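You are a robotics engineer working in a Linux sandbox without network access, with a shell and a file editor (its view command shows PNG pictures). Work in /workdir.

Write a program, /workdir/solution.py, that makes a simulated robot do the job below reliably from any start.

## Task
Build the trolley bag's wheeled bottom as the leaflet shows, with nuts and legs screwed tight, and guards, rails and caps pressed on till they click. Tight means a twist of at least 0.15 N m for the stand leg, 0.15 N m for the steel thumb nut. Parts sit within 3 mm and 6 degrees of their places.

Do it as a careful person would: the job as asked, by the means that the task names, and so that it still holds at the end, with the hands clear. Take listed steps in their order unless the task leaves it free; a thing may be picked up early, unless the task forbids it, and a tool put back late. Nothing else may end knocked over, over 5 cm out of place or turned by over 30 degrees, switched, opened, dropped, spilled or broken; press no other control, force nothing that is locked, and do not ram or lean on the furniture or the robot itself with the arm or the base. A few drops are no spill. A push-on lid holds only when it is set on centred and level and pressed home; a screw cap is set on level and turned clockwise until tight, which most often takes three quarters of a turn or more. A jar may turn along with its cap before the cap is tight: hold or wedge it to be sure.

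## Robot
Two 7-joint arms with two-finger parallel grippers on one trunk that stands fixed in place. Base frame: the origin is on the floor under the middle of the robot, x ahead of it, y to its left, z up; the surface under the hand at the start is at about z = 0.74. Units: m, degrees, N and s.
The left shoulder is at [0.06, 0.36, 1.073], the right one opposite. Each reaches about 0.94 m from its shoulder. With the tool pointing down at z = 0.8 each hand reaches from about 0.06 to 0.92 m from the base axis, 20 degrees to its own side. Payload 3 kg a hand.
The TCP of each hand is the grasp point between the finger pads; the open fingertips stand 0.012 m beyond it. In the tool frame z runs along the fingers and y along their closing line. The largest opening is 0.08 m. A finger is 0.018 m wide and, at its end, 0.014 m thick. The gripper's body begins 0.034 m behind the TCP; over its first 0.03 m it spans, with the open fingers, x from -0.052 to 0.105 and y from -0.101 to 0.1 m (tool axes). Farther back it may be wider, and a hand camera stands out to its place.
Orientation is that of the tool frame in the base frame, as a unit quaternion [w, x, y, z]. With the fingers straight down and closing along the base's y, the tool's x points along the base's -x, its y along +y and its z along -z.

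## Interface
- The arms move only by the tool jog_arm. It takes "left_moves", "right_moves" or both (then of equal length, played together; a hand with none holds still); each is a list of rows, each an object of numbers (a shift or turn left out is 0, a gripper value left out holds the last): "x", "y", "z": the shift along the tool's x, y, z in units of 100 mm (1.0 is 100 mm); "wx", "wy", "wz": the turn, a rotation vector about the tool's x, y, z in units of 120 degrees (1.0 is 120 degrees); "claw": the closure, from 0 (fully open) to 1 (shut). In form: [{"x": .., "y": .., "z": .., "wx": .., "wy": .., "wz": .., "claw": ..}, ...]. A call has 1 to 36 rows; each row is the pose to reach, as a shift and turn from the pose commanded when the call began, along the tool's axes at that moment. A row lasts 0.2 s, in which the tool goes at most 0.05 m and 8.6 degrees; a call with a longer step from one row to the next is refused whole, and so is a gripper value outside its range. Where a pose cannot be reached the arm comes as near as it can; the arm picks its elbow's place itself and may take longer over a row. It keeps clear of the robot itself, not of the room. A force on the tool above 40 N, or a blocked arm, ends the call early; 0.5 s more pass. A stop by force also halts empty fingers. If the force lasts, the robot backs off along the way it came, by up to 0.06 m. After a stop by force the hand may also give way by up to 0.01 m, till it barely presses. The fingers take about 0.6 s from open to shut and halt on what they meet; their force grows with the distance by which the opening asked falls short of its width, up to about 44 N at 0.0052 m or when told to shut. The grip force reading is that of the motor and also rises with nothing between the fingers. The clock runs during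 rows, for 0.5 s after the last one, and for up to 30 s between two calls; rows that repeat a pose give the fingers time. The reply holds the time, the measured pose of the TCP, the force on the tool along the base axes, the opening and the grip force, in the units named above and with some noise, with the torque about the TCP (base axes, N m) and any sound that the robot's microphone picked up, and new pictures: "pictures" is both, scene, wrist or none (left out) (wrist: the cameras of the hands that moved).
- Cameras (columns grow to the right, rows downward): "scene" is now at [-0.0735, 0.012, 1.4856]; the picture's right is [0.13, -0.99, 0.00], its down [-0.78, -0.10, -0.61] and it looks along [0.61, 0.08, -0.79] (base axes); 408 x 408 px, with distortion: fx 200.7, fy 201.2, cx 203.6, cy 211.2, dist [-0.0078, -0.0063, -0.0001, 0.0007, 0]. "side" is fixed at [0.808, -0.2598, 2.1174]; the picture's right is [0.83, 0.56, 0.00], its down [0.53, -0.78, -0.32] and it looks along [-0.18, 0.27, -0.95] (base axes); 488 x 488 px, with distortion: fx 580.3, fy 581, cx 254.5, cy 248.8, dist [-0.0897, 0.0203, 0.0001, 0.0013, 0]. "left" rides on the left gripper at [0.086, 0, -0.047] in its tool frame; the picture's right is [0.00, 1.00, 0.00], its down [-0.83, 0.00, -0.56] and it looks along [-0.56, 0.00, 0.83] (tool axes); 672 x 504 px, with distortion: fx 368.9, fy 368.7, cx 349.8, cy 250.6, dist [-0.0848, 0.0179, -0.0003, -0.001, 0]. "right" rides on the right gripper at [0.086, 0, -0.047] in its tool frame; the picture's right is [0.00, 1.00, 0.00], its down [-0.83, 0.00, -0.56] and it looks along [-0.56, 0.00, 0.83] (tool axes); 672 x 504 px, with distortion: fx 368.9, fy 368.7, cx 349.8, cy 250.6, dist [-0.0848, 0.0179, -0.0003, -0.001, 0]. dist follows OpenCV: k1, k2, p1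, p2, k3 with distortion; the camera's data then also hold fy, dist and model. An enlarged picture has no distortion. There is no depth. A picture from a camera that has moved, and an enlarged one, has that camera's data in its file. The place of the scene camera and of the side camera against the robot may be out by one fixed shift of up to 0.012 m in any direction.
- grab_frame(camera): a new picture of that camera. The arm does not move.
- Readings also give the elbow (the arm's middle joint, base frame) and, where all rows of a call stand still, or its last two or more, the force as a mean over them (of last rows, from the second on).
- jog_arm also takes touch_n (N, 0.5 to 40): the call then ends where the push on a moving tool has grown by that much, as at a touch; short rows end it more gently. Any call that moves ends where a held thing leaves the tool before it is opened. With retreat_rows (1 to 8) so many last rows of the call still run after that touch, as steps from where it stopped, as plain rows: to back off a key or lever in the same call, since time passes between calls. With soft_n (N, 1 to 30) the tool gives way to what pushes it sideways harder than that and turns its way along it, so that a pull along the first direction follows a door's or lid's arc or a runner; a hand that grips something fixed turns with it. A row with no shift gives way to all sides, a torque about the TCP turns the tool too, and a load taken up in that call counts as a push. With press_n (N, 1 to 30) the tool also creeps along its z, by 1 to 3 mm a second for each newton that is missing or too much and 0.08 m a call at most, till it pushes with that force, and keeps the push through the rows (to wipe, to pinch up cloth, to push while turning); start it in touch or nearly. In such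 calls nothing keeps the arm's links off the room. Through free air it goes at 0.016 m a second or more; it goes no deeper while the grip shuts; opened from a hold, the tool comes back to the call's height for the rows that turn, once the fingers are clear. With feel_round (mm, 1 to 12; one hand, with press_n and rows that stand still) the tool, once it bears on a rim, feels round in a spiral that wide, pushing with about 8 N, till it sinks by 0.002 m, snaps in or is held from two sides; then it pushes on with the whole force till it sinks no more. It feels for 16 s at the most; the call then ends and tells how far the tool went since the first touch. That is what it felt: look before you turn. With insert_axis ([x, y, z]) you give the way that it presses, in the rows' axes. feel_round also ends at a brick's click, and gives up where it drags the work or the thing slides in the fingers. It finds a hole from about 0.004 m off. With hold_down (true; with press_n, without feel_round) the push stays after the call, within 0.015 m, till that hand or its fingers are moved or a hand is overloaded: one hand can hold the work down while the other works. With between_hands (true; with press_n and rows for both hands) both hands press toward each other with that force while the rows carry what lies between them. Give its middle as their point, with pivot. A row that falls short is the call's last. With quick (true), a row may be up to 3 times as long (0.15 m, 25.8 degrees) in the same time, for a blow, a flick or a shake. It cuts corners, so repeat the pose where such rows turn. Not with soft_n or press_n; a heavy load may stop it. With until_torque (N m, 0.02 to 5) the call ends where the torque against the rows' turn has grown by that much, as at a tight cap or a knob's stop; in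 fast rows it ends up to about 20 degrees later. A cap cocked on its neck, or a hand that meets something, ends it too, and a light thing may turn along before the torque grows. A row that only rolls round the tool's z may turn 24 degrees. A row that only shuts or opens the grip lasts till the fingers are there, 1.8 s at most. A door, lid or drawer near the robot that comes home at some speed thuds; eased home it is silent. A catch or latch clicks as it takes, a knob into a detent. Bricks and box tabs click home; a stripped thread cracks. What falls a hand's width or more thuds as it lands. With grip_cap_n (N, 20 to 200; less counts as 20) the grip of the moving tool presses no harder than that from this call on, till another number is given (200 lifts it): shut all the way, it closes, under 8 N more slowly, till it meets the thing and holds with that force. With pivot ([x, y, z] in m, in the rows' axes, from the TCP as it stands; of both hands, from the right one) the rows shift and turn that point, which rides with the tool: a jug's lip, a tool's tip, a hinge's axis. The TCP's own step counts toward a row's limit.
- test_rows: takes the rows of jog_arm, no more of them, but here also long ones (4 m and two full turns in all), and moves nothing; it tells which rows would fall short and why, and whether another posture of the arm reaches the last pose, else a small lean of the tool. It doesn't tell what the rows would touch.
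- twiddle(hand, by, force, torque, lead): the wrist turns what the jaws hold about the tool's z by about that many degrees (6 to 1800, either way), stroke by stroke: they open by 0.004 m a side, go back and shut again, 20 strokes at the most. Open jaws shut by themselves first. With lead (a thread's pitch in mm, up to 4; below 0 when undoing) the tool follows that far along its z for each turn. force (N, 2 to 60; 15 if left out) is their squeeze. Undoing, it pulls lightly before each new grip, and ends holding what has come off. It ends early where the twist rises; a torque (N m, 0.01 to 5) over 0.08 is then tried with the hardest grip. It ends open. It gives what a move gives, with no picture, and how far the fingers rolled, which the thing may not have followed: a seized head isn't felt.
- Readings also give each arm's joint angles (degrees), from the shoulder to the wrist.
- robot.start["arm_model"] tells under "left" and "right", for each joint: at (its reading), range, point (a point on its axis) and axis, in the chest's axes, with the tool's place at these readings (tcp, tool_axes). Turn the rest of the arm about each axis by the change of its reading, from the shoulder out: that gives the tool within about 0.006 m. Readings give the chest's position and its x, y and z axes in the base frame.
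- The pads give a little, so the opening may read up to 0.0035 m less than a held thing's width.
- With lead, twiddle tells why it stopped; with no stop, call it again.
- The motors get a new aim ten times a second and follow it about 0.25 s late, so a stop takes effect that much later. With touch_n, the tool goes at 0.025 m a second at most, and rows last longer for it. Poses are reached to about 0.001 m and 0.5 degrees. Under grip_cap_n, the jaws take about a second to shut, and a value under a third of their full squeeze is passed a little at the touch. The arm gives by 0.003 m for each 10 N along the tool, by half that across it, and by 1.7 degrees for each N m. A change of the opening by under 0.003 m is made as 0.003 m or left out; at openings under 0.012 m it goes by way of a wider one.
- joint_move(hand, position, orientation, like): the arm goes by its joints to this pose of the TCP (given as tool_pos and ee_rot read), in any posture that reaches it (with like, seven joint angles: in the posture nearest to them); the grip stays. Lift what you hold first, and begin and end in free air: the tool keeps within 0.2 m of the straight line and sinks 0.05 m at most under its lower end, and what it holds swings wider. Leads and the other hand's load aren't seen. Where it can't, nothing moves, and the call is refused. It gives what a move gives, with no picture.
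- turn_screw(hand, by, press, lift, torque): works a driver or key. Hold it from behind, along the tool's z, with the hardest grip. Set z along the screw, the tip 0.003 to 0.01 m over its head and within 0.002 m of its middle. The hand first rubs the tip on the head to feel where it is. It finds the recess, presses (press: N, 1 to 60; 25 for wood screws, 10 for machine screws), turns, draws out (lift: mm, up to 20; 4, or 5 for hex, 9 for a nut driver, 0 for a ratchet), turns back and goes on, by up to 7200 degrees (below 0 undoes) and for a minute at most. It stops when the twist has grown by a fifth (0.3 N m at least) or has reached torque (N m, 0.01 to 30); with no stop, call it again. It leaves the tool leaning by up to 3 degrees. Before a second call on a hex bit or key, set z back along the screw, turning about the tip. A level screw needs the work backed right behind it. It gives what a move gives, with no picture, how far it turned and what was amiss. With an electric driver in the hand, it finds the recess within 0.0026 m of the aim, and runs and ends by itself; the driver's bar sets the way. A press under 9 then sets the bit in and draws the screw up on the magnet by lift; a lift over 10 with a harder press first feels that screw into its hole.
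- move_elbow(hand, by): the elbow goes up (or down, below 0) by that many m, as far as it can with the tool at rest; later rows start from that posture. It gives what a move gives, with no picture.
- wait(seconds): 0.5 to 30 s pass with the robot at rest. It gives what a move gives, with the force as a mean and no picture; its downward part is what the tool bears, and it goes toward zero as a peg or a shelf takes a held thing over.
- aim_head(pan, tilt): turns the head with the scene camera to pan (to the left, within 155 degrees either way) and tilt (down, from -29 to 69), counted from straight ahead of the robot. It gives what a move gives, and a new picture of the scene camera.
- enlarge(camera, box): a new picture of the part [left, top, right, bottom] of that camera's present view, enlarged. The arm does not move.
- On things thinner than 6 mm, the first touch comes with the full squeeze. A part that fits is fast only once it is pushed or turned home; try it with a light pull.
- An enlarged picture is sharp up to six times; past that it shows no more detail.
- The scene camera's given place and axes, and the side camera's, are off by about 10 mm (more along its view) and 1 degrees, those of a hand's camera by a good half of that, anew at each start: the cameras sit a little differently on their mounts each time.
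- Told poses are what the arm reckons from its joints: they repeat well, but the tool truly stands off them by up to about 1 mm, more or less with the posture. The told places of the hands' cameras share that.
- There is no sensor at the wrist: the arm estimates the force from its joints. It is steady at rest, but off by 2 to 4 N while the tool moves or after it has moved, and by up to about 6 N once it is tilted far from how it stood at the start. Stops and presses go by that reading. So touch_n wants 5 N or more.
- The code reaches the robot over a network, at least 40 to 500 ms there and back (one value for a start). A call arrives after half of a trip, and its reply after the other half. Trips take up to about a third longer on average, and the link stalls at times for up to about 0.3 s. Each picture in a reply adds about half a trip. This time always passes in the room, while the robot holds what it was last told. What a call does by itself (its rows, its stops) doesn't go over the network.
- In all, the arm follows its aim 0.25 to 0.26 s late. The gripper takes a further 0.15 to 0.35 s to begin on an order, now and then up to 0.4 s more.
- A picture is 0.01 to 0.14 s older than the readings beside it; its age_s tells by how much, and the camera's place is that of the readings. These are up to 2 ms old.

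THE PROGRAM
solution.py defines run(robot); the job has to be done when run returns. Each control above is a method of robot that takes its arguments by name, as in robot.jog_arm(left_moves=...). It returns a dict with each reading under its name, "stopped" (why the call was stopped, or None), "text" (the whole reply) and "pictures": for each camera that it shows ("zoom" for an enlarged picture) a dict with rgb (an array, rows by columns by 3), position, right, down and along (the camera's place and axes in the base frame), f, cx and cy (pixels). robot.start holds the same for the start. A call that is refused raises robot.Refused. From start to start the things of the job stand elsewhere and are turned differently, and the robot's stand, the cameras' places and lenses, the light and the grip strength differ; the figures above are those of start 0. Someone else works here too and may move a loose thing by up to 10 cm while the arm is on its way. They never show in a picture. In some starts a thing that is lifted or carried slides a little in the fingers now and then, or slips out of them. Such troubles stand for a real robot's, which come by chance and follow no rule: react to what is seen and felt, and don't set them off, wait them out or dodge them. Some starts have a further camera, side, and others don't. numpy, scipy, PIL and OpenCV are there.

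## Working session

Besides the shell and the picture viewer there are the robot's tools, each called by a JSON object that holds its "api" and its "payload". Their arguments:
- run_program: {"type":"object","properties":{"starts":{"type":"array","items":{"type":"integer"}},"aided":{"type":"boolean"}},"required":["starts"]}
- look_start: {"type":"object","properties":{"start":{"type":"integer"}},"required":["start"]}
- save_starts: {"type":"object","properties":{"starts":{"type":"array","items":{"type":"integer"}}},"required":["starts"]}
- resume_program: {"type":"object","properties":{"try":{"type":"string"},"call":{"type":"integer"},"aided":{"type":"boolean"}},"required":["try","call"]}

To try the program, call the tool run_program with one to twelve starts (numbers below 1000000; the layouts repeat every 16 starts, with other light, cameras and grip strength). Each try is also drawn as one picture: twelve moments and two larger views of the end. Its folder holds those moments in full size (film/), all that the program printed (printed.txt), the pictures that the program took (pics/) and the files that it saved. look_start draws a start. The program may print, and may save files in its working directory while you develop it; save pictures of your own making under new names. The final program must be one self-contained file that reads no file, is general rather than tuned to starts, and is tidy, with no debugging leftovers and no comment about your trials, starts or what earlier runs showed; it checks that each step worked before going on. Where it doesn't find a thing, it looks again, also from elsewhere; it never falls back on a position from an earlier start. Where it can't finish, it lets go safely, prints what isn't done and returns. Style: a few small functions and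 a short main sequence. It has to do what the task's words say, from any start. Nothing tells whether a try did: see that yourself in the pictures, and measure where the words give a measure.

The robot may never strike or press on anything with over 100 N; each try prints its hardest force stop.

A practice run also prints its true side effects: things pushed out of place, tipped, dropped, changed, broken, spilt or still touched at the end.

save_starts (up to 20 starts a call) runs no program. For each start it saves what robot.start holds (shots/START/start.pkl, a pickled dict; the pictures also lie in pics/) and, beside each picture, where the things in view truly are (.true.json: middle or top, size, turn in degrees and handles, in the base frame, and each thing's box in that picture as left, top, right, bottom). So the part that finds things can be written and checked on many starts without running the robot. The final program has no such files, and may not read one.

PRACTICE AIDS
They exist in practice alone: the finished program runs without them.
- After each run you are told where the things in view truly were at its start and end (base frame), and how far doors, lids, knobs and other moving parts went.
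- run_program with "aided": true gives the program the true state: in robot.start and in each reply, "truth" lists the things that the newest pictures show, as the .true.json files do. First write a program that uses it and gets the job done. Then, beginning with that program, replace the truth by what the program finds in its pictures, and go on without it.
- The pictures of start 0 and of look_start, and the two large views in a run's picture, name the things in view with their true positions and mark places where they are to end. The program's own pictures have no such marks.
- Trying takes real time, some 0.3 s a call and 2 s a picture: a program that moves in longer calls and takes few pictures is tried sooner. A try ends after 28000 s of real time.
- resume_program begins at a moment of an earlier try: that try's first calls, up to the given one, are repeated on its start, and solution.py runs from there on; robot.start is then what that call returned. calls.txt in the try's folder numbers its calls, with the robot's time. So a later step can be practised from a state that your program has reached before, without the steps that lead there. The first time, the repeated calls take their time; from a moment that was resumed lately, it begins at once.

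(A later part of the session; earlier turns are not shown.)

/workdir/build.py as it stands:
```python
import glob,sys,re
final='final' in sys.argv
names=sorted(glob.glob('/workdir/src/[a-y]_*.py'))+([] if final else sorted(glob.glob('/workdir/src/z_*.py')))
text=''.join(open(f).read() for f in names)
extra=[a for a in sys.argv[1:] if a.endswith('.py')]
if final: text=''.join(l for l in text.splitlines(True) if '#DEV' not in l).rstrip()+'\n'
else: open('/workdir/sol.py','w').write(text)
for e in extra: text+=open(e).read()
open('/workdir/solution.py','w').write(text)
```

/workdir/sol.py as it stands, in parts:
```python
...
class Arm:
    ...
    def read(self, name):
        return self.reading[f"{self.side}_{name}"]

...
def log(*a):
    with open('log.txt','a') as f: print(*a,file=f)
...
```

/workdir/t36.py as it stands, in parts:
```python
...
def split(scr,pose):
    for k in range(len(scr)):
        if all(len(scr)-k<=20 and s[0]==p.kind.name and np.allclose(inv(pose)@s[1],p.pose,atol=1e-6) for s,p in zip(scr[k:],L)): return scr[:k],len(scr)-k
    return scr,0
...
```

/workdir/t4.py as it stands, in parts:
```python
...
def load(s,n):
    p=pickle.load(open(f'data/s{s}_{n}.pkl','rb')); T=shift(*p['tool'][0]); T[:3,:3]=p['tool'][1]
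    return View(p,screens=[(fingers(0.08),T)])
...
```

```bash
cd /workdir; cat t37.py; cat show.py; cat t38.py; grep -vE "^   \." runs/025_start6/log.txt | sed -n 1,90p | cut -c1-260
```

```text
# t37.py RUN STATE margin n... : notice on pictures with the bench of a state
from sol import *
import sol,sys,pickle,time
run,st,margin=sys.argv[1:4]; ns=[int(a) for a in sys.argv[4:]]
class R: start={}
arms,b=restore(pickle.load(open(f'runs/{run}/state_{st}.pkl','rb')),R)
sol.log=lambda *a:None; sol.record=lambda *a:None
ims=[]
bases={vs[0][0]:pose for what,name,pose,vs in observations(run) if what=='base'}
k=min([n for n in bases if n>max(ns)]); b.base=bases[k]
for n in ns:
    v=revive(run,n); t=time.time(); b.notice(v,v.p['white'],KINDS.get(margin))
    print(n,round(time.time()-t,1),[(p.kind.name,round(p.trust,2),tuple((p.middle*1e3).round().astype(int))) for p in b.loose if p.kind.colour=='grey'], len(b.loose))
    im=overlay(v,[(p.shape,p.pose,f'{p.kind.name} {p.trust:.2f}') for p in b.loose],sc=.79); cv2.putText(im,str(n),(4,14),0,.5,(0,255,0)); ims.append(im)
while len(ims)%3: ims.append(ims[0]*0)
cv2.imwrite('v/a.png',np.vstack([np.hstack(ims[k:k+3]) for k in range(0,len(ims),3)]))
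from sol import *
import sys,glob
# show.py run n1 n2 ... [scale]
run=sys.argv[1]; ns=[int(a) for a in sys.argv[2:] if a.isdigit()]
sc=float(next((a for a in sys.argv[2:] if '.' in a),0.75)); ims=[]
for n in ns:
    v=reload(f'runs/{run}/p{n:03d}.pkl'); im=cv2.resize((255*(v.rgb[...,::-1]/255.)**(1/1.2)).astype(np.uint8),None,fx=sc,fy=sc,interpolation=cv2.INTER_AREA if sc<1 else cv2.INTER_CUBIC)
    cv2.putText(im,f"{n} {v.p['tag']}",(4,14),0,.5,(0,255,255)); ims.append(im)
c=min(len(ims),max(1,int(1600//ims[0].shape[1])))
while len(ims)%c: ims.append(ims[0]*0)
cv2.imwrite('v/a.png',np.vstack([np.hstack(ims[k:k+c]) for k in range(0,len(ims),c)]))
# t38.py RUN:STATE:n ... masks
from sol import *
import sol,sys,pickle,time
class R: start={}
sol.log=lambda *a:None; sol.record=lambda *a:None
ims=[]
for a in sys.argv[1:]:
    run,st,n=a.split(':'); n=int(n)
    arms,b=restore(pickle.load(open(f'runs/{run}/state_{st}.pkl','rb')),R)
    bases={vs[0][0]:pose for what,name,pose,vs in observations(run) if what=='base'}
    b.base=bases[min([k for k in bases if k>n])]
    v=revive(run,n); b.follow_base(v); unseen,masks=b.candidates(v,v.p['white'],0.25)
    at=v.project(np.c_[GRID.reshape(-1,2),np.full(GRID.size//2,LEVEL)]).reshape(GRID.shape).astype(np.float32)
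    top=cv2.remap(v.rgb[...,::-1].copy(),at,None,cv2.INTER_LINEAR); top=(255*(top/255.)**.7).astype(np.uint8)
    m=top.copy(); m[masks['grey'][1]]//=2; m[masks['grey'][0]]=(0,255,255)
    ij=np.argwhere(~unseen); lo,hi=ij.min(0),ij.max(0)
    im=np.hstack([x[lo[0]:hi[0],lo[1]:hi[1]][::-1,::-1] for x in (top,m)]); k=min(790/im.shape[1],500/im.shape[0]); im=cv2.resize(im,None,fx=k,fy=k)
    ims.append(np.pad(im,((0,502-im.shape[0]),(0,792-im.shape[1]),(0,0))))
while len(ims)%2: ims.append(ims[0]*0)
cv2.imwrite('v/a.png',np.vstack([np.hstack(ims[k:k+2]) for k in range(0,len(ims),2)]))
   picture 1 cal
   picture 2 cal
   picture 3 cal
   picture 4 cal
   picture 5 cal
cal right [-0.0056  0.0028  0.003   0.0102 -0.0127  0.0005] [0.7268 0.1215 0.7676] [0.85, 0.85, 0.79, 0.85]
   picture 6 survey
   picture 7 survey
   picture 8 survey
   picture 9 cal
   picture 10 cal
   picture 11 cal
   picture 12 cal
cal left [-0.0089  0.0016  0.0042 -0.0102  0.0001  0.0083] [0.7276 0.1208 0.7678] [0.91, 0.9, 0.86, 0.8]
   picture 13 survey
   picture 14 survey
   picture 15 survey
[('cradle', 0.7, 0), ('cradle', 0.68, 1), ('nut', 0.86, 14), ('nut', 0.84, 11), ('nut', 0.82, 2), ('nut', 0.66, 26), ('kick plate', 0.74, 1), ('rail', 0.92, 1), ('rail', 0.9, 3), ('handle', 0.79, 3), ('cap', 0.87, 1), ('cap', 0.85, 2), ('collar', 0.76, 2), ('c
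STATE 0 58.0
   picture 16 inspect cradle
   picture 17 inspect cradle
measure cradle [883.8 437.1 771.9] 0.0 0.5 [0.69, 0.68] [1303, -268]
cost 5.4 direct 5.4 start 3.3 finish 0.1 0
plan left True [ -7. -10.   0.] [  0. -10.   0.] [ 37. 108.   0.] 0 0 0
   picture 18 over cradle
measure cradle [883.7 436.9 772.1] 0.0 0.6 [0.68, 0.67, 0.62] [1919, -549]
taken -0.4 [-0.8  0.3 -0.3 -0.3 -0.1  0.4]
INJECT cradle [ 55. 144.  97.]
TROUBLE injected drop
   picture 19 base again
base [ 0.1 -0.   0.   0.1  0.1 -0.1] [   0.92 1583.94]
   picture 20 seat
   picture 21 seat
base [ 0.3 -0.  -0.1  0.   0.1 -0.1] [  0.91 807.83]
gap cradle [ 0.2 -0.   2.9] [ 0.1 -0.5  0. ] [   0.09 1814.45]
base [-0.3 -0.2 -0.2  0.1 -0.1  0.1] [   0.88 1316.19]
gap cradle [0.2 0.  3.7] [ 0.1 -0.3  0.2] [   0.08 1841.95]
stray cradle [20.1 60.8 -1.7] 0.23
   picture 22 survey
   picture 23 survey
   picture 24 survey
   picture 25 survey
   picture 26 survey
   picture 27 survey
   picture 28 survey
   picture 29 survey
[('cradle', 0.71, 1), ('nut', 0.88, 11), ('nut', 0.81, 1), ('nut', 0.77, 2), ('nut', 0.7, 26), ('kick plate', 0.78, 1), ('rail', 0.93, 1), ('rail', 0.93, 1), ('handle', 0.78, 1), ('cap', 0.86, 0), ('cap', 0.83, 0), ('collar', 0.75, 1), ('collar', 0.73, 2), ('l
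   picture 30 inspect cradle
   picture 31 inspect cradle
measure cradle [813.9 508.9 772.1] 0.0 0.7 [0.64, 0.7] [1268, -217]
cost 1.9 direct 1.9 start 1.2 finish 0.6 0
plan left True [ 0. -0.  0.] [ 0. -0.  0.] [ 37. 108.   0.] 0 0 0
   picture 32 over cradle
measure cradle [813.9 509.  772. ] 0.0 0.7 [0.64, 0.7, 0.61] [1888, -443]
taken -0.4 [ 0.1  0.1 -0.3  0.  -0.   0. ]
   picture 33 hover cradle
held cradle [ 0.9 -0.1 -0.9 -0.5 -1.1  0. ] 0.57
base [ 0.4 -0.   0.2  0.   0.  -0. ] [  0.89 623.2 ]
lowered [-0.2 -0.4  1.2]
   picture 34 check cradle
base [-0.7 -0.1 -0.2  0.1  0.1  0.1] [  0.92 563.87]
gap cradle [-0.5 -0.8  0.1] [0.1 0.6 0.1] [   0.67 2041.97]
STATE 1 201.2
TROUBLE no cradle is to be seen
   picture 35 base again
base [-0.3 -0.1 -0.4  0.1  0.   0. ] [   0.79 2730.47]
   picture 36 seat
   picture 37 seat
base [ 0.6  0.1  0.5 -0.  -0.   0.1] [  0.84 972.77]
gap cradle [0.  0.  1.2] [0.  0.1 0. ] [   0.08 1688.53]
base [-0.3  0.   0.1  0.   0.  -0.1] [  0.88 694.27]
gap cradle [-0.2 -0.1  3.5] [ 0.3  0.3 -0.3] [   0.15 1907.41]
stray cradle [ -0.7 -60.9  14.2] 0.23
   picture 38 survey
   picture 39 survey
   picture 40 survey
   picture 41 survey
   picture 42 survey
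   picture 43 survey
   picture 44 survey
   picture 45 survey
[('nut', 0.87, 11), ('nut', 0.81, 18), ('nut', 0.75, 3), ('nut', 0.68, 26), ('kick plate', 0.78, 1), ('rail', 0.93, 1), ('rail', 0.92, 1), ('handle', 0.79, 0), ('cap', 0.84, 0), ('cap', 0.83, 0), ('collar', 0.74, 1), ('collar', 0.71, 1), ('leg', 0.87, 94), ('l
TROUBLE no cradle is to be seen
   picture 46 base again
base [-0.1 -0.1 -0.4  0.1  0.   0. ] [   0.78 2737.07]
   picture 47 seat
   picture 48 seat
base [ 0.   0.3  0.6 -0.  -0.  -0. ] [  0.86 986.19]
gap cradle [-0.  -0.1  2.4] [-0.2  0.  -0.1] [   0.08 1656.53]
base [ 0.1 -0.6  0.2  0.  -0.  -0. ] [  0.91 684.81]
```

```bash
cd /workdir; python3 show.py 025_start6 20 21 22 23 24 25 38 39 40 0.78
```

```text
(no output)
```

View /workdir/v/a.png

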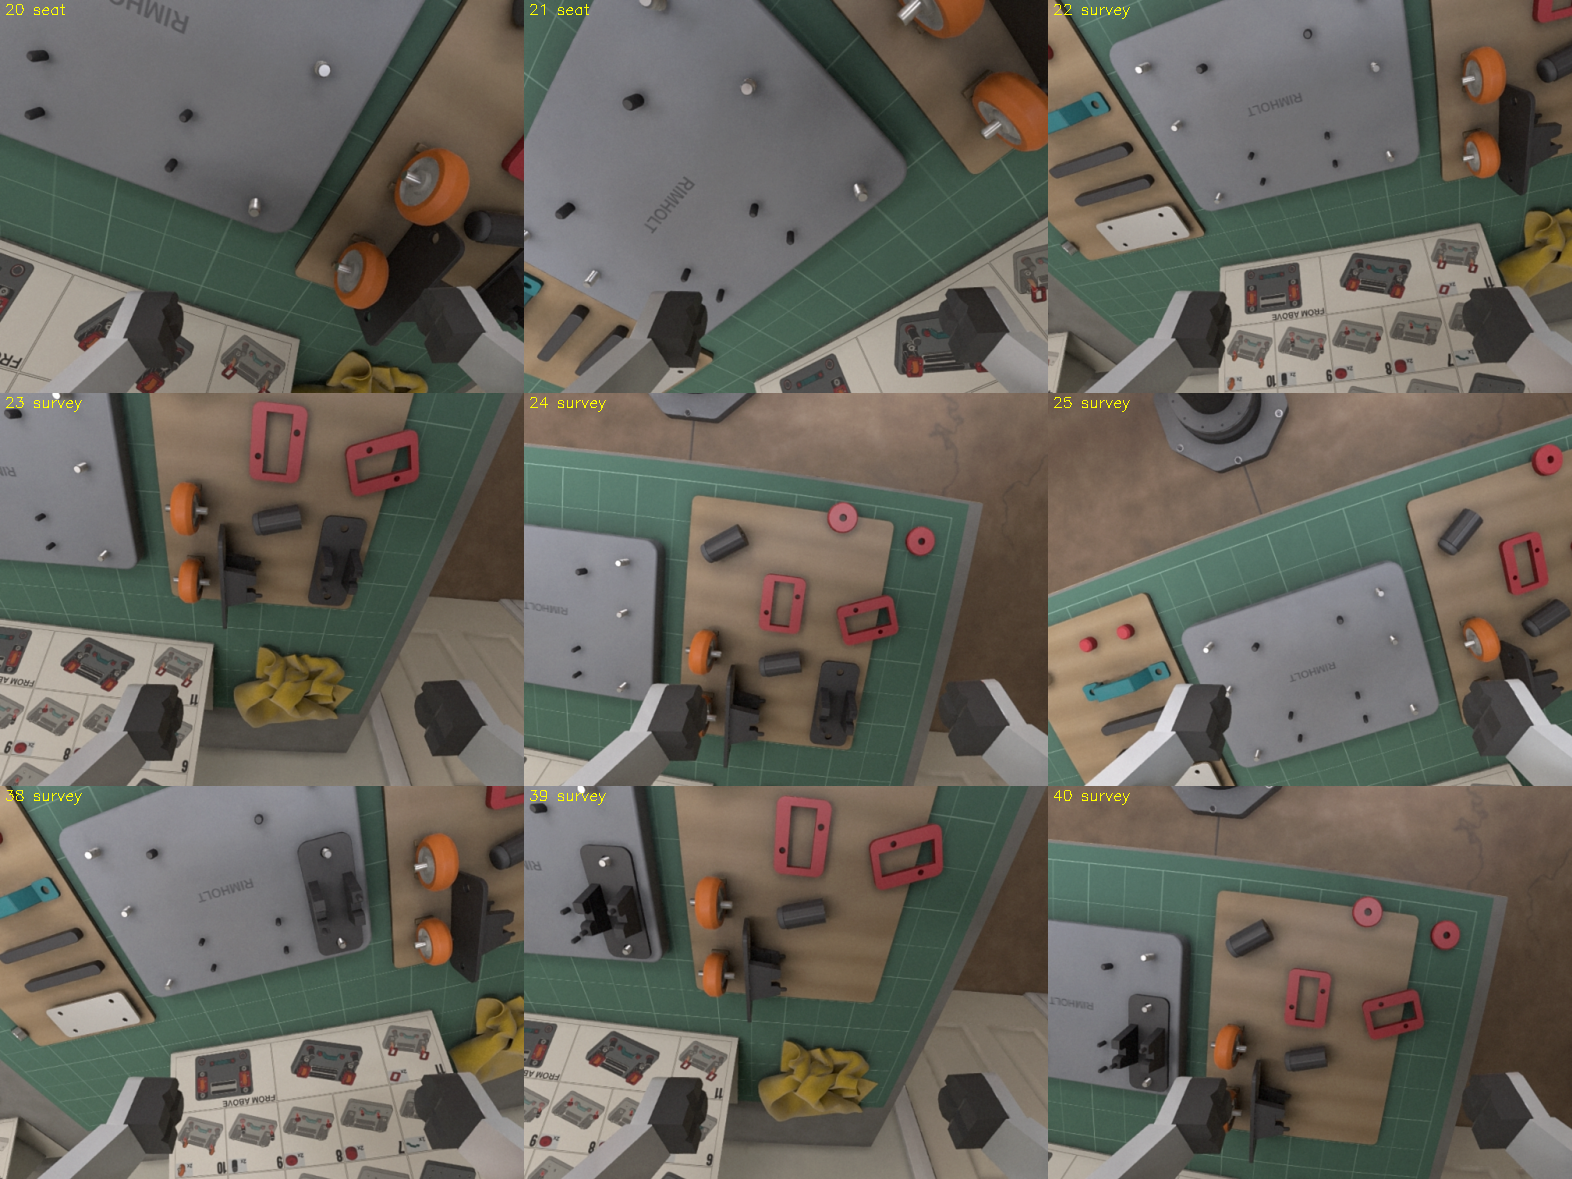

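```bash
cd /workdir; for r in runs/01[5-9]_* runs/02[0-4]_*; do [ -f $r/log.txt ] || continue; python3 - $r <<'E'
import sys,re
r=sys.argv[1]; L=open(r+'/log.txt').read().split('\n'); st=None; out=[]
inj=any(l.startswith('INJECT') for l in L)
for i,l in enumerate(L):
    if l.startswith('STATE'): st=l.split()[1]
    if l.startswith('   .') and ('left the' in l or 'leaves' in l or 'slipped' in l or 'lost' in l or 'thud' in l):
        m=re.search(r'\[([-\d\. ]+)\]',l); out.append(f"[{st}] t{l.split()[1]} {m.group(1) if m else ''} {l[l.find(' E ')+7:][:110]}")
if out and not inj: print(r[5:],*out[:4],sep='\n   ')
E
done
```

```text
018_start13
   [3] t664.9 608.   77.9 794.6 64.9 r 20 {'until_torque': 0.25} [608.   77.9 794.6] [ 29.7 -28.3  -0.4] [-0.9, -0.4, -1.9] -0.15 0.0 stopped 
018_start6
   [13] t1530.6 597.7 437.5 828.6 530.6 l 16  [597.7 437.5 828.6] [23.5 -0.2  0.5] [1.5, -0.4, 1.5] 0.02 0.0 stopped in row 6 (left hand): the h
021_start6
   [6] t1499.1 793.4 -68.4 851.2 499.1 r 10  [793.4 -68.4 851.2] [ 88.5 -20.    0.1] [1.2, 0.7, -0.5] 0.11 0.0 stopped in row 6 (right hand): t
022_start17
   [10] t1355.4  543.4 -419.4  782.8 355.4 r 18  [ 543.4 -419.4  782.8] [-29.7   0.1   0.3] [-1.7, -3.5, -0.2] -0.03 0.0 J 18 26 -21 stopped in row
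022_start18
   [4] t700.8  360.5 -560.1  999.7 00.8 r 15  [ 360.5 -560.1  999.7] [-19.9  -0.1   0.1] [-1.3, 0.3, 0.2] -0.11 0.0 J 11 -38 -46 heard: thud stop
022_start21
   [1] t158.6 719.3 477.7 864.9 58.6 l 15  [719.3 477.7 864.9] [-8.7 -0.3 -0.3] [0.6, 1.0, 1.3] 0.14 0.0 J -10 35 -1 stopped in row 4 (left ha
   [1] t271.4 688.8 344.6 865.1 71.4 l 15  [688.8 344.6 865.1] [-5.6 -0.2  0.5] [0.4, -0.7, -0.5] 0.04 0.0348 J 1 29 0 stopped in row 7 (left 
022_start25
   [3] t509.6 467.8 162.3 848.9 09.6 r 16  [467.8 162.3 848.9] [26.2 -0.  -0.4] [1.1, -0.2, -3.5] -0.26 0.0 J 47 36 6 stopped in row 15 (right
024_start39
   [2] t193.5 565.2 -60.3 867.9  heard: thud stopped in row 7 (left hand): the held thing left the tool; the commanded pose is now the measure
024_start41
   [6] t1183.4  594.6 -210.3  789.9 stopped in row 1 (right hand): the held thing left the tool; the commanded pose is now the measured one
```

```bash
cd /workdir; ls runs | tr '\n' ' '; echo; for r in runs/018_* runs/02[0-4]_*; do [ -f $r/log.txt ] || continue; python3 - $r <<'E'
import sys,re
r=sys.argv[1]; L=open(r+'/log.txt').read().split('\n'); st=None; out=[]
inj=any(l.startswith('INJECT') for l in L)
n=0
for i,l in enumerate(L):
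    if l.startswith('STATE'): st=l.split()[1]
    if l.startswith('taken'): last=l; tk=i
    if l.startswith('TROUBLE'): out.append(f"[{st}]"+l[12:45])
if not inj: print(r[5:],*out[:8],sep='; ')
E
done
```

```text
002_start0 003_start0 004_start0 004_start1 004_start2 004_start3 004_start4 004_start5 004_start6 004_start7 005_start10 005_start11 005_start12 005_start13 005_start14 005_start15 005_start8 005_start9 006_start0 007_start0 008_start0 009_start0 009_start13 009_start4 009_start6 009_start8 009_start9 010_start0 011_start0 012_start0 013_start0 014_start0 015_start0 016_start0 017_start0 018_start0 018_start13 018_start6 018_start8 019_start3 020_start3 021_start0 021_start13 021_start6 021_start8 022_start17 022_start18 022_start19 022_start20 022_start21 022_start22 022_start23 022_start25 022_start26 022_start27 022_start30 022_start31 023_start25 024_start32 024_start33 024_start34 024_start35 024_start36 024_start37 024_start38 024_start39 024_start40 024_start41 024_start42 024_start43 025_start0 025_start13 025_start17 025_start18 025_start19 025_start21 025_start23 025_start26 025_start4 025_start6 025_start8 025_start9 
018_start0; [3]the base has moved; [14]there is no way to take the leg; [15]there is no way to take the leg; [15]there is no way to take the leg; [15]there is no way to take the leg
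018_start13; [3]a part has come off its thread; [3]the base has moved; [3]the nut is no longer where it was; [8] there is no way to take the rail; [8] the right arm was stopped on its; [8] there is no way to take the rail; [10]the cap has moved; [11]there is no way to take the cap
018_start6; [4]there is no way to take the nut; [4]there is no way to take the nut; [4]the nut has moved; [6] plate there is no way to take th; [6] plate there is no way to take th; [6] plate there is no way to take th; [7] there is no way to take the rail; [7] there is no way to take the rail
018_start8; [3]the nut does not sit in its place; [3]the nut does not go down to its p; [3]the nut does not go down to its p; [4]the nut has moved; [5]the nut has moved; [5]a part has come off its thread; [5]the nut has moved; [11]there is no way to take the cap
020_start3
021_start0
021_start13; [17]wheel does not go down to its pla; [17]wheel does not go down to its pla
021_start6; [6]right arm was stopped on its way; [6]e is no way to bring the kick pla; [6]e is no way to bring the kick pla; [6]e is no way to bring the kick pla; [8]e is no way to bring the rail to ; [8]e is no way to bring the rail to ; [8]e is no way to bring the rail to ; [8]e is no way to bring the rail to 
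021_start8; [8]rail has slipped in the fingers; [8]e is no way to bring the rail to ; [8]rail is not where it was seen; [8]rail is not where it was seen
022_start17; [10]fingers have missed the part; [10]right arm was stopped on its way; [14]leg is not on its thread; [17]wheel has slipped in the fingers
022_start18; [4]nut has slipped in the fingers; [5]ut is to be seen; [5]ut is to be seen; [5]ut is to be seen; [5]ut is to be seen; [5]ut is to be seen; [5]ut is to be seen; [9]handle has slipped in the fingers
022_start19; [2]nut is not where it was seen
022_start20; [1]cradle has slipped in the fingers; [2]ut is to be seen; [2]ut is to be seen; [2]ut is to be seen; [2]ut is to be seen; [2]ut is to be seen; [2]ut is to be seen; [3]ut is to be seen
022_start21; [1]left arm was stopped on its way; [1]left arm was stopped on its way; [14]fingers do not get down to the pa
022_start22; [8]rail is not where it was seen; [15]leg is not on its thread; [18]guard does not sit in its place
022_start23; [15]leg is not on its thread
022_start25; [3]right arm was stopped on its way; [6]e is no way to bring the kick pla; [6]e is no way to bring the kick pla; [13]collar is not where it was seen; [13]fingers do not get down to the pa; [13]collar is not where it was seen; [13]right arm refuses a move (it foun; [13]right arm refuses a move (it foun
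022_start26
022_start27; [8]rail has slipped in the fingers; [15]base has moved; [15]base has moved; [15]leg is not on its thread; [15]eg is to be seen; [15]eg is to be seen; [15]leg is no longer where it was
022_start30; [13]collar does not sit in its place
022_start31; [5]nut is not on its thread; [15]leg is not on its thread; [15]leg is not on its thread; [19]guard has slipped in the fingers
023_start25
024_start32; [19]fingers have missed the part
024_start33; [14]leg has slipped in the fingers
024_start34; [15]fingers do not get down to the pa; [15]fingers do not get down to the pa; [15]fingers do not get down to the pa; [15]fingers do not get down to the pa; [15]fingers do not get down to the pa; [15]fingers do not get down to the pa
024_start35; [0]cradle is not where it was seen; [15]leg has slipped in the fingers; [15]leg is not on its thread; [15]leg is not where it was seen; [15]leg is not where it was seen; [15]eg is to be seen; [15]leg is not where it was seen
024_start36; [5]nut is no longer where it was; [5]nut is not where it was seen; [14]left arm does not get to the plac; [14]leg has slipped in the fingers
024_start37; [3]nut is not where it was seen
024_start38; [6]e is no way to bring the kick pla; [8]rail is not where it was seen; [15]leg is not where it was seen
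024_start39; [2]left arm was stopped on its way; [19]guard has slipped in the fingers
024_start40; [14]leg has slipped in the fingers; [14]left arm does not get to the plac
024_start41; [6]right arm was stopped on its way; [12]left arm does not get to the plac; [13]left arm does not get to the plac; [13]left arm does not get to the plac; [13]left arm does not get to the plac; [13]left arm does not get to the plac; [13]left arm does not get to the plac; [13]left arm does not get to the plac
024_start42; [1]radle is to be seen; [1]cradle is not where it was seen; [14]right arm does not get to the pla; [14]right arm does not get to the pla
024_start43
```

```bash
cd /workdir; python3 build.py; cat > t48.py <<'E'
# t48.py RUN : injections with pictures following
import sys,re,pickle,numpy as np
for run in sys.argv[1:]:
    L=open(f'runs/{run}/log.txt').read().split('\n'); st=None; pic=0; ev=[]
    for l in L:
        if l.startswith('STATE'): st=l.split()[1]
        if l.startswith('   picture'): pic=int(l.split()[1])
        if l.startswith('INJECT'): ev.append((st,pic,' '.join(l.split()[1:]).split('[')[0].strip()))
    print(run,*[f'{k}:{s}:p{p+1}' for s,p,k in ev])
E
python3 t48.py $(ls runs | grep 025_); python3 - <<'E'
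import pickle
f=open('/workdir/runs/025_start6/truth.pkl','rb'); T={}
while f.peek(1):
    n,t=pickle.load(f); T[n]=t
print(T[23])
E
```

```text
025_start0 cradle:0:p19 nut:2:p112 nut:3:p148 nut:5:p212 handle:9:p318 leg:14:p428 guard:18:p648
025_start13 cradle:0:p19 nut:2:p103 nut:3:p160 nut:5:p780 cap:11:p891 collar:13:p915 leg:14:p935 leg:15:p1014
025_start17 cradle:0:p19 nut:3:p123 nut:4:p169 rail:7:p251 rail:8:p270 cap:10:p294 collar:12:p318
025_start18 cradle:0:p19 nut:3:p134 kick plate:6:p293 collar:13:p413 leg:14:p438 wheel:16:p554 wheel:17:p561 guard:19:p646
025_start19 cradle:0:p24 nut:2:p106 kick plate:6:p255 rail:7:p274 rail:8:p293 cap:11:p324 collar:13:p399 wheel:16:p556
025_start21 nut:2:p30 nut:3:p89 nut:5:p256 rail:8:p404 cap:10:p486 cap:11:p506 collar:12:p525 leg:15:p579 guard:18:p679 guard:19:p698
025_start23 cradle:0:p19 nut:5:p179 rail:8:p229 cap:10:p321 wheel:16:p426 guard:19:p534
025_start26 nut:4:p75 nut:5:p117 rail:7:p161 rail:8:p180 handle:9:p219 cap:11:p244 leg:14:p298 wheel:16:p356 wheel:17:p375
025_start4 cradle:0:p19 nut:2:p154 nut:4:p691 rail:7:p877 cap:11:p1027 leg:15:p1167
025_start6 cradle:0:p19 nut:3:p136 kick plate:6:p267 rail:8:p309 leg:14:p414 leg:15:p467
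025_start8 nut:2:p29 nut:4:p120 cap:11:p270 leg:14:p361 leg:15:p411 guard:18:p466 guard:19:p526
025_start9 cradle:0:p19 cradle:1:p106 nut:3:p132 nut:4:p174 kick plate:6:p293 collar:12:p549 leg:15:p673 wheel:17:p741
[{'name': 'wheel cradle', 'centre': [0.815, 0.508, 0.772], 'size': [0.052, 0.128, 0.049], 'yaw': -90.0, 'tilt': 0, 'foot_top_z': [0.748, 0.797]}, {'name': 'trolley wheel', 'centre': [0.84, 0.332, 0.776], 'size': [0.054, 0.054, 0.044], 'yaw': 141.0, 'tilt': 90, 'foot_top_z': [0.749, 0.803]}, {'name': 'red leg collar', 'centre': [0.567, 0.479, 0.752], 'size': [0.036, 0.034, 0.009], 'yaw': 1.0, 'tilt': 0, 'foot_top_z': [0.748, 0.757]}, {'name': 'wheel cradle', 'centre': [0.834, 0.392, 0.772], 'size': [0.052, 0.128, 0.049], 'yaw': 92.0, 'tilt': 96, 'foot_top_z': [0.744, 0.8]}, {'name': 'trolley wheel', 'centre': [0.75, 0.332, 0.776], 'size': [0.054, 0.054, 0.044], 'yaw': 180.0, 'tilt': 90, 'foot_top_z': [0.749, 0.803]}, {'name': 'red leg collar', 'centre': [0.581, 0.583, 0.744], 'size': [0.036, 0.034, 0.009], 'yaw': -133.0, 'tilt': 0, 'foot_top_z': [0.74, 0.749]}, {'name': 'kick plate', 'centre': [0.845, -0.135, 0.758], 'size': [0.134, 0.058, 0.004], 'yaw': -90.0, 'tilt': 0, 'foot_top_z': [0.756, 0.76]}, {'name': 'teal grab handle', 'centre': [0.669, -0.135, 0.762], 'size': [0.134, 0.024, 0.028], 'yaw': -90.0, 'tilt': 0, 'foot_top_z': [0.748, 0.776]}, {'name': 'steel thumb nut', 'centre': [0.85, -0.291, 0.752], 'size': [0.026, 0.024, 0.012], 'yaw': -178.0, 'tilt': 32, 'foot_top_z': [0.74, 0.763]}, {'name': 'steel thumb nut', 'centre': [0.661, -0.318, 0.746], 'size': [0.026, 0.024, 0.012], 'yaw': 97.0, 'tilt': 0, 'foot_top_z': [0.74, 0.752]}, {'name': 'steel thumb nut', 'centre': [0.572, -0.268, 0.754], 'size': [0.026, 0.024, 0.012], 'yaw': 28.0, 'tilt': 0, 'foot_top_z':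 [0.748, 0.76]}, {'name': 'steel thumb nut', 'centre': [0.629, -0.255, 0.754], 'size': [0.026, 0.024, 0.012], 'yaw': 90.0, 'tilt': 0, 'foot_top_z': [0.748, 0.76]}, {'name': 'red wheel guard', 'centre': [0.689, 0.531, 0.752], 'size': [0.052, 0.072, 0.009], 'yaw': 22.0, 'tilt': 0, 'foot_top_z': [0.748, 0.757]}, {'name': 'red wheel guard', 'centre': [0.682, 0.42, 0.752], 'size': [0.052, 0.072, 0.009], 'yaw': -90.0, 'tilt': 0, 'foot_top_z': [0.748, 0.757]}, {'name': 'stand leg', 'centre': [0.759, 0.428, 0.761], 'size': [0.028, 0.028, 0.052], 'yaw': 8.0, 'tilt': 92, 'foot_top_z': [0.744, 0.779]}, {'name': 'stand leg', 'centre': [0.617, 0.343, 0.762], 'size': [0.028, 0.028, 0.052], 'yaw': 15.0, 'tilt': 92, 'foot_top_z': [0.746, 0.778]}]
```

```bash
cd /workdir; python3 t38.py 025_start6:1:38 025_start6:1:39 025_start6:1:40 025_start4:0:23
```

```text
(no output)
```

View /workdir/v/a.png

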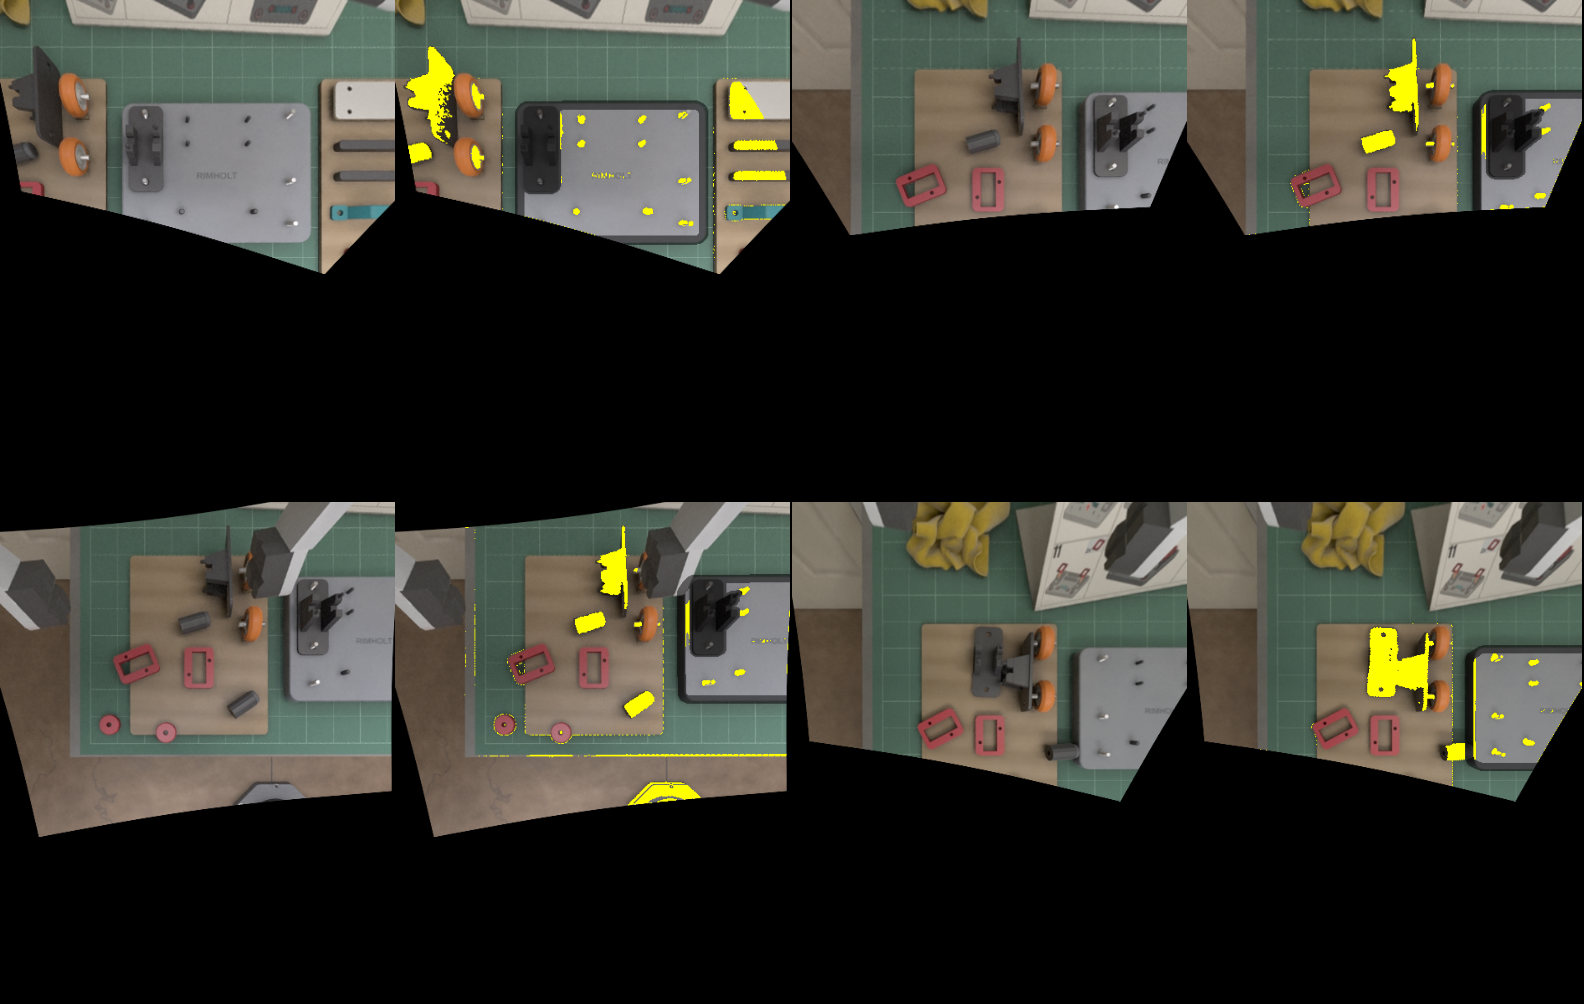

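```bash
cd /workdir; cat > t49.py <<'E'
# t49.py RUN:s0:s1 compact log between states
import sys,re
for a in sys.argv[1:]:
    run,s0,s1=a.split(':'); L=open(f'runs/025_start{run}/log.txt' if run.isdigit() else f'runs/{run}/log.txt').read().split('\n'); st=-1; out=[]; pic=0
    for l in L:
        if l.startswith('STATE'): st=int(l.split()[1])
        if l.startswith('   picture'): pic=int(l.split()[1])
        if int(s0)<=st<=int(s1):
            w=l.split()
            if l.startswith('measure'):
                m=re.match(r'measure [a-z ]+\[([^\]]+)\] (\S+) \S+ \[([^\]]+)\]',l); out.append(f"p{pic}m({','.join(str(round(float(x))) for x in m.group(1).split())} t{float(m.group(2)):.0f} {min(map(float,m.group(3).split(',')))})")
            if l.startswith('cost') and w[1]=='inf': out.append(f'c(s{w[5]} f{w[7]})')
            if l.startswith('INJECT'): out.append(f'INJ@p{pic}')
            if l.startswith('taken'): out.append('take')
            if l.startswith('TROUBLE') and 'injected' not in l: out.append('T:'+' '.join(w[-4:]))
    o=[]
    for x in out:
        if not(o and o[-1]==x): o.append(x)
    print(a,' '.join(o)[:int(650)])
E
python3 t49.py 0:1:1 0:9:9 0:18:19 4:0:0 4:2:2 4:4:4 4:7:7 4:15:15 6:8:8 8:5:5 8:11:11 8:19:19 9:6:6 9:17:17 13:3:3 18:6:6 18:14:14 19:11:11 19:13:13 21:8:8 23:8:8 23:19:19
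```

```text
0:1:1 T:is to be seen p47m(649,395,772 t95 0.66) c(sinf f0.8) T:cradle to its place p62m(649,395,772 t95 0.67) c(sinf f1.6) T:cradle to its place p77m(649,395,772 t95 0.64) c(sinf f1.5) T:cradle to its place p92m(649,395,772 t95 0.62) c(sinf f1.6) T:cradle to its place p107m(649,395,772 t95 0.65) c(sinf f1.3) T:cradle to its place
0:9:9 p316m(517,-132,761 t0 0.73) p317m(518,-132,761 t0 0.74) take INJ@p317 p330m(496,20,777 t7 0.28) T:where it was seen p345m(496,20,773 t13 0.5) c(sinf f2.0) T:handle to its place p360m(496,20,771 t16 0.65) c(sinf f2.0) T:handle to its place p375m(495,20,771 t16 0.63) c(sinf f2.5) T:handle to its place p390m(495,20,771 t16 0.64) p392m(496,21,771 t16 0.73) take p395m(554,136,782 t0 0.69) p397m(554,136,782 t0 0.76) take
0:18:19 p646m(530,422,752 t0 0.76) p647m(530,422,752 t0 0.75) take INJ@p647 p660m(615,248,778 t0 0.87) c(sinf f0.2) T:guard to its place p675m(530,510,752 t0 0.77) p676m(530,510,752 t0 0.75) take p680m(615,248,778 t0 0.8) c(sinf f0.3) T:guard to its place p693m(615,248,777 t0 0.81) c(sinf f0.4) T:guard to its place p708m(616,248,778 t0 0.82) c(sinf f0.6) T:guard to its place p723m(616,248,778 t0 0.8) c(sinf f0.8) T:guard to its place p738m(615,248,778 t0 0.81) c(sinf f1.6) T:guard to its place p753m(615,248,778 t0 0.81) c(sinf f2.1) T:guard to its place
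4:0:0 p17m(716,308,772 t0 0.67) p18m(716,308,772 t0 0.67) take INJ@p18 p31m(716,225,772 t0 0.65) p32m(717,225,772 t0 0.65) T:down to the part p47m(717,225,773 t0 0.66) p48m(717,225,772 t0 0.66) T:down to the part p63m(717,225,772 t0 0.64) p64m(717,225,772 t0 0.63) T:down to the part p79m(717,225,772 t0 0.66) p80m(717,225,772 t0 0.65) take
4:2:2 p152m(551,-508,744 t0 0.71) p153m(550,-509,745 t0 0.6) take INJ@p153 p166m(648,-123,772 t0 0.67) p168m(647,-124,773 t0 0.65) take T:does not get tight take T:does not get tight take T:does not get tight take T:does not get tight take T:does not get tight
4:4:4 p689m(725,-494,749 t19 0.59) p690m(725,-494,750 t22 0.51) take INJ@p690 p703m(463,-488,746 t16 0.23) T:where it was seen T:longer where it was p746m(465,-485,751 t29 0.63) p747m(465,-485,751 t30 0.19) T:where it was seen p762m(504,-565,750 t89 0.54) p763m(503,-564,752 t90 0.44) p764m(503,-565,752 t90 0.47) p765m(503,-564,752 t90 0.45) T:cannot be made out
4:7:7 p862m(481,-257,751 t6 0.34) T:where it was seen p875m(676,-334,755 t0 0.7) p876m(676,-334,754 t0 0.65) take INJ@p876 p891m(691,-247,765 t13 0.16) T:where it was seen p906m(834,77,743 t50 0.4) T:where it was seen T:longer where it was p935m(692,-247,753 t0 0.15) T:where it was seen
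4:15:15 p1098m(555,113,762 t92 0.73) p1100m(555,113,762 t94 0.0) T:where it was seen p1113m(556,113,762 t92 0.72) p1115m(556,113,763 t94 0.0) T:where it was seen p1130m(555,113,762 t92 0.72) p1132m(556,113,762 t94 0.0) T:where it was seen p1147m(556,114,762 t92 0.71) p1149m(556,114,762 t95 0.0) T:where it was seen p1164m(555,113,762 t92 0.74) p1166m(556,113,761 t94 0.6) take INJ@p1166 p1181m(548,116,762 t92 0.6) p1183m(548,116,762 t94 0.68) take T:longer where it was
6:8:8 p307m(726,-132,755 t0 0.88) p308m(726,-133,755 t0 0.67) take INJ@p308 p321m(701,123,771 t21 0.48) c(sinf f2.7) T:rail to its place T:longer where it was p364m(702,122,770 t28 0.27) T:where it was seen p379m(701,130,769 t15 0.33) T:where it was seen
8:5:5 p157m(636,-92,744 t0 0.69) c(sinf f5.5) T:nut to its place p170m(636,-93,745 t0 0.69) c(sinf f5.4) T:nut to its place p185m(635,-93,745 t0 0.7) c(sinf f6.3) T:nut to its place p200m(636,-92,744 t0 0.69) c(sinf f6.5) T:nut to its place p215m(636,-92,745 t0 0.7) c(sinf f8.3) T:nut to its place p230m(636,-92,744 t0 0.68) c(sinf f7.3) T:nut to its place
8:11:11 p258m(522,-83,746 t177 0.84) p259m(522,-83,746 t178 0.82) take p262m(544,3,774 t178 0.83) p264m(544,3,774 t178 0.83) take p267m(542,3,774 t178 0.83) p269m(542,3,775 t177 0.79) take INJ@p269 p282m(535,3,779 t66 0.35) T:where it was seen p297m(535,2,777 t173 0.31) T:where it was seen p312m(535,2,775 t172 0.34) T:where it was seen p327m(536,2,775 t150 0.39) T:where it was seen p342m(535,2,777 t172 0.29) T:where it was seen
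8:19:19 T:longer where it was p509m(644,251,781 t94 0.23) T:where it was seen p524m(654,232,765 t31 0.8) p525m(654,232,765 t31 0.79) take INJ@p525 T:longer where it was p554m(656,236,757 t23 0.4) T:where it was seen
9:6:6 p275m(594,-184,758 t0 0.91) p277m(593,-184,757 t0 0.87) T:down to the part p290m(594,-185,758 t0 0.92) p292m(593,-185,757 t0 0.85) take INJ@p292 p307m(619,76,741 t0 0.97) c(sinf f20.6) T:plate to its place p322m(619,76,742 t0 0.96) c(sinf f20.7) T:plate to its place p337m(619,76,741 t0 0.97) c(sinf f21.0) T:plate to its place p352m(619,76,741 t0 0.96) c(sinf f20.5) T:plate to its place
9:17:17 p739m(588,305,769 t65 0.77) p740m(589,305,768 t65 0.67) take INJ@p740 p753m(502,-102,770 t61 0.26) T:where it was seen p768m(502,-102,769 t61 0.28) T:where it was seen T:longer where it was
13:3:3 p158m(468,-365,752 t0 0.64) p159m(468,-365,753 t0 0.56) take INJ@p159 p172m(507,-138,745 t0 0.65) p173m(507,-139,745 t0 0.53) take T:does not get tight take T:does not get tight take T:does not get tight take T:does not get tight take T:does not get tight
18:6:6 p291m(645,-233,758 t0 0.9) p292m(645,-233,758 t0 0.82) take INJ@p292 T:longer where it was
18:14:14 p431m(378,269,762 t91 0.69) p433m(378,270,762 t92 0.6) take p436m(487,-110,794 t0 0.73) p437m(487,-110,794 t0 0.72) take INJ@p437 p450m(514,-53,781 t92 0.75) p452m(514,-53,781 t92 0.65) take p455m(524,-34,782 t93 0.78) p456m(524,-34,782 t93 0.62) T:down to the part p471m(481,212,762 t92 0.69) p472m(481,212,762 t92 0.65) T:down to the part p487m(481,212,762 t92 0.68) p488m(481,211,762 t92 0.69) T:down to the part p503m(524,-34,781 t93 0.77) p504m(524,-34,782 t92 0.57) T:down to the part p519m(524,-34,781 t92 0.76) p520m(524,-34,781 t91 0.58) T:down to the part
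19:11:11 p322m(530,-259,754 t0 0.77) p323m(530,-258,755 t0 0.75) take INJ@p323 T:is to be seen p362m(844,-658,747 t158 0.28) T:where it was seen T:longer where it was
19:13:13 p397m(476,348,752 t0 0.7) p398m(476,348,752 t0 0.71) take INJ@p398 p411m(476,57,744 t179 0.83) p413m(476,57,745 t180 0.8) take p416m(544,21,785 t90 0.67) p417m(544,21,785 t90 0.68) take p420m(620,-33,784 t90 0.59) p422m(620,-33,784 t90 0.58) T:down to the part p437m(620,-33,785 t90 0.62) p439m(620,-33,785 t90 0.56) T:down to the part p454m(620,-33,785 t90 0.67) p456m(620,-33,784 t90 0.57) T:down to the part p471m(620,-33,785 t90 0.61) p473m(619,-33,785 t90 0.57) T:down to the part p488m(619,-33,785 t90 0.61) p490m(620,-33,785 t90 0.59) T:down to the part
21:8:8 p401m(626,-103,755 t0 0.7) p403m(626,-103,756 t0 0.73) take INJ@p403 p416m(652,100,780 t0 0.5) c(sinf f2.2) T:rail to its place p431m(652,100,780 t0 0.39) T:where it was seen p446m(651,100,780 t0 0.39) T:where it was seen p461m(652,101,780 t0 0.56) c(sinf f4.9) T:rail to its place p476m(652,101,780 t78 0.69) c(sinf f2.3) T:rail to its place
23:8:8 p227m(675,-134,755 t0 0.77) p228m(675,-134,755 t0 0.74) take INJ@p228 p241m(779,68,748 t0 0.79) p242m(780,67,747 t0 0.48) take p245m(476,40,751 t88 0.25) T:where it was seen p260m(476,41,747 t0 0.46) p261m(476,41,747 t0 0.45) take T:down to its place p279m(477,41,747 t0 0.49) p281m(477,42,749 t84 0.44) c(sinf f4.5) T:rail to its place p296m(476,41,749 t5 0.38) T:where it was seen p311m(477,41,748 t3 0.52) p312m(477,41,747 t0 0.42) T:where it was seen
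23:19:19 p532m(582,513,753 t0 0.84) p533m(582,513,752 t0 0.84) take INJ@p533 p546m(657,73,776 t6 0.76) c(sinf f0.4) T:guard to its place p561m(658,73,776 t6 0.76) c(sinf f0.6) T:guard to its place p576m(658,73,776 t6 0.74) c(sinf f0.8) T:guard to its place p591m(657,73,777 t6 0.77) c(sinf f1.6) T:guard to its place p606m(658,73,776 t6 0.76) c(sinf f2.2) T:guard to its place
```

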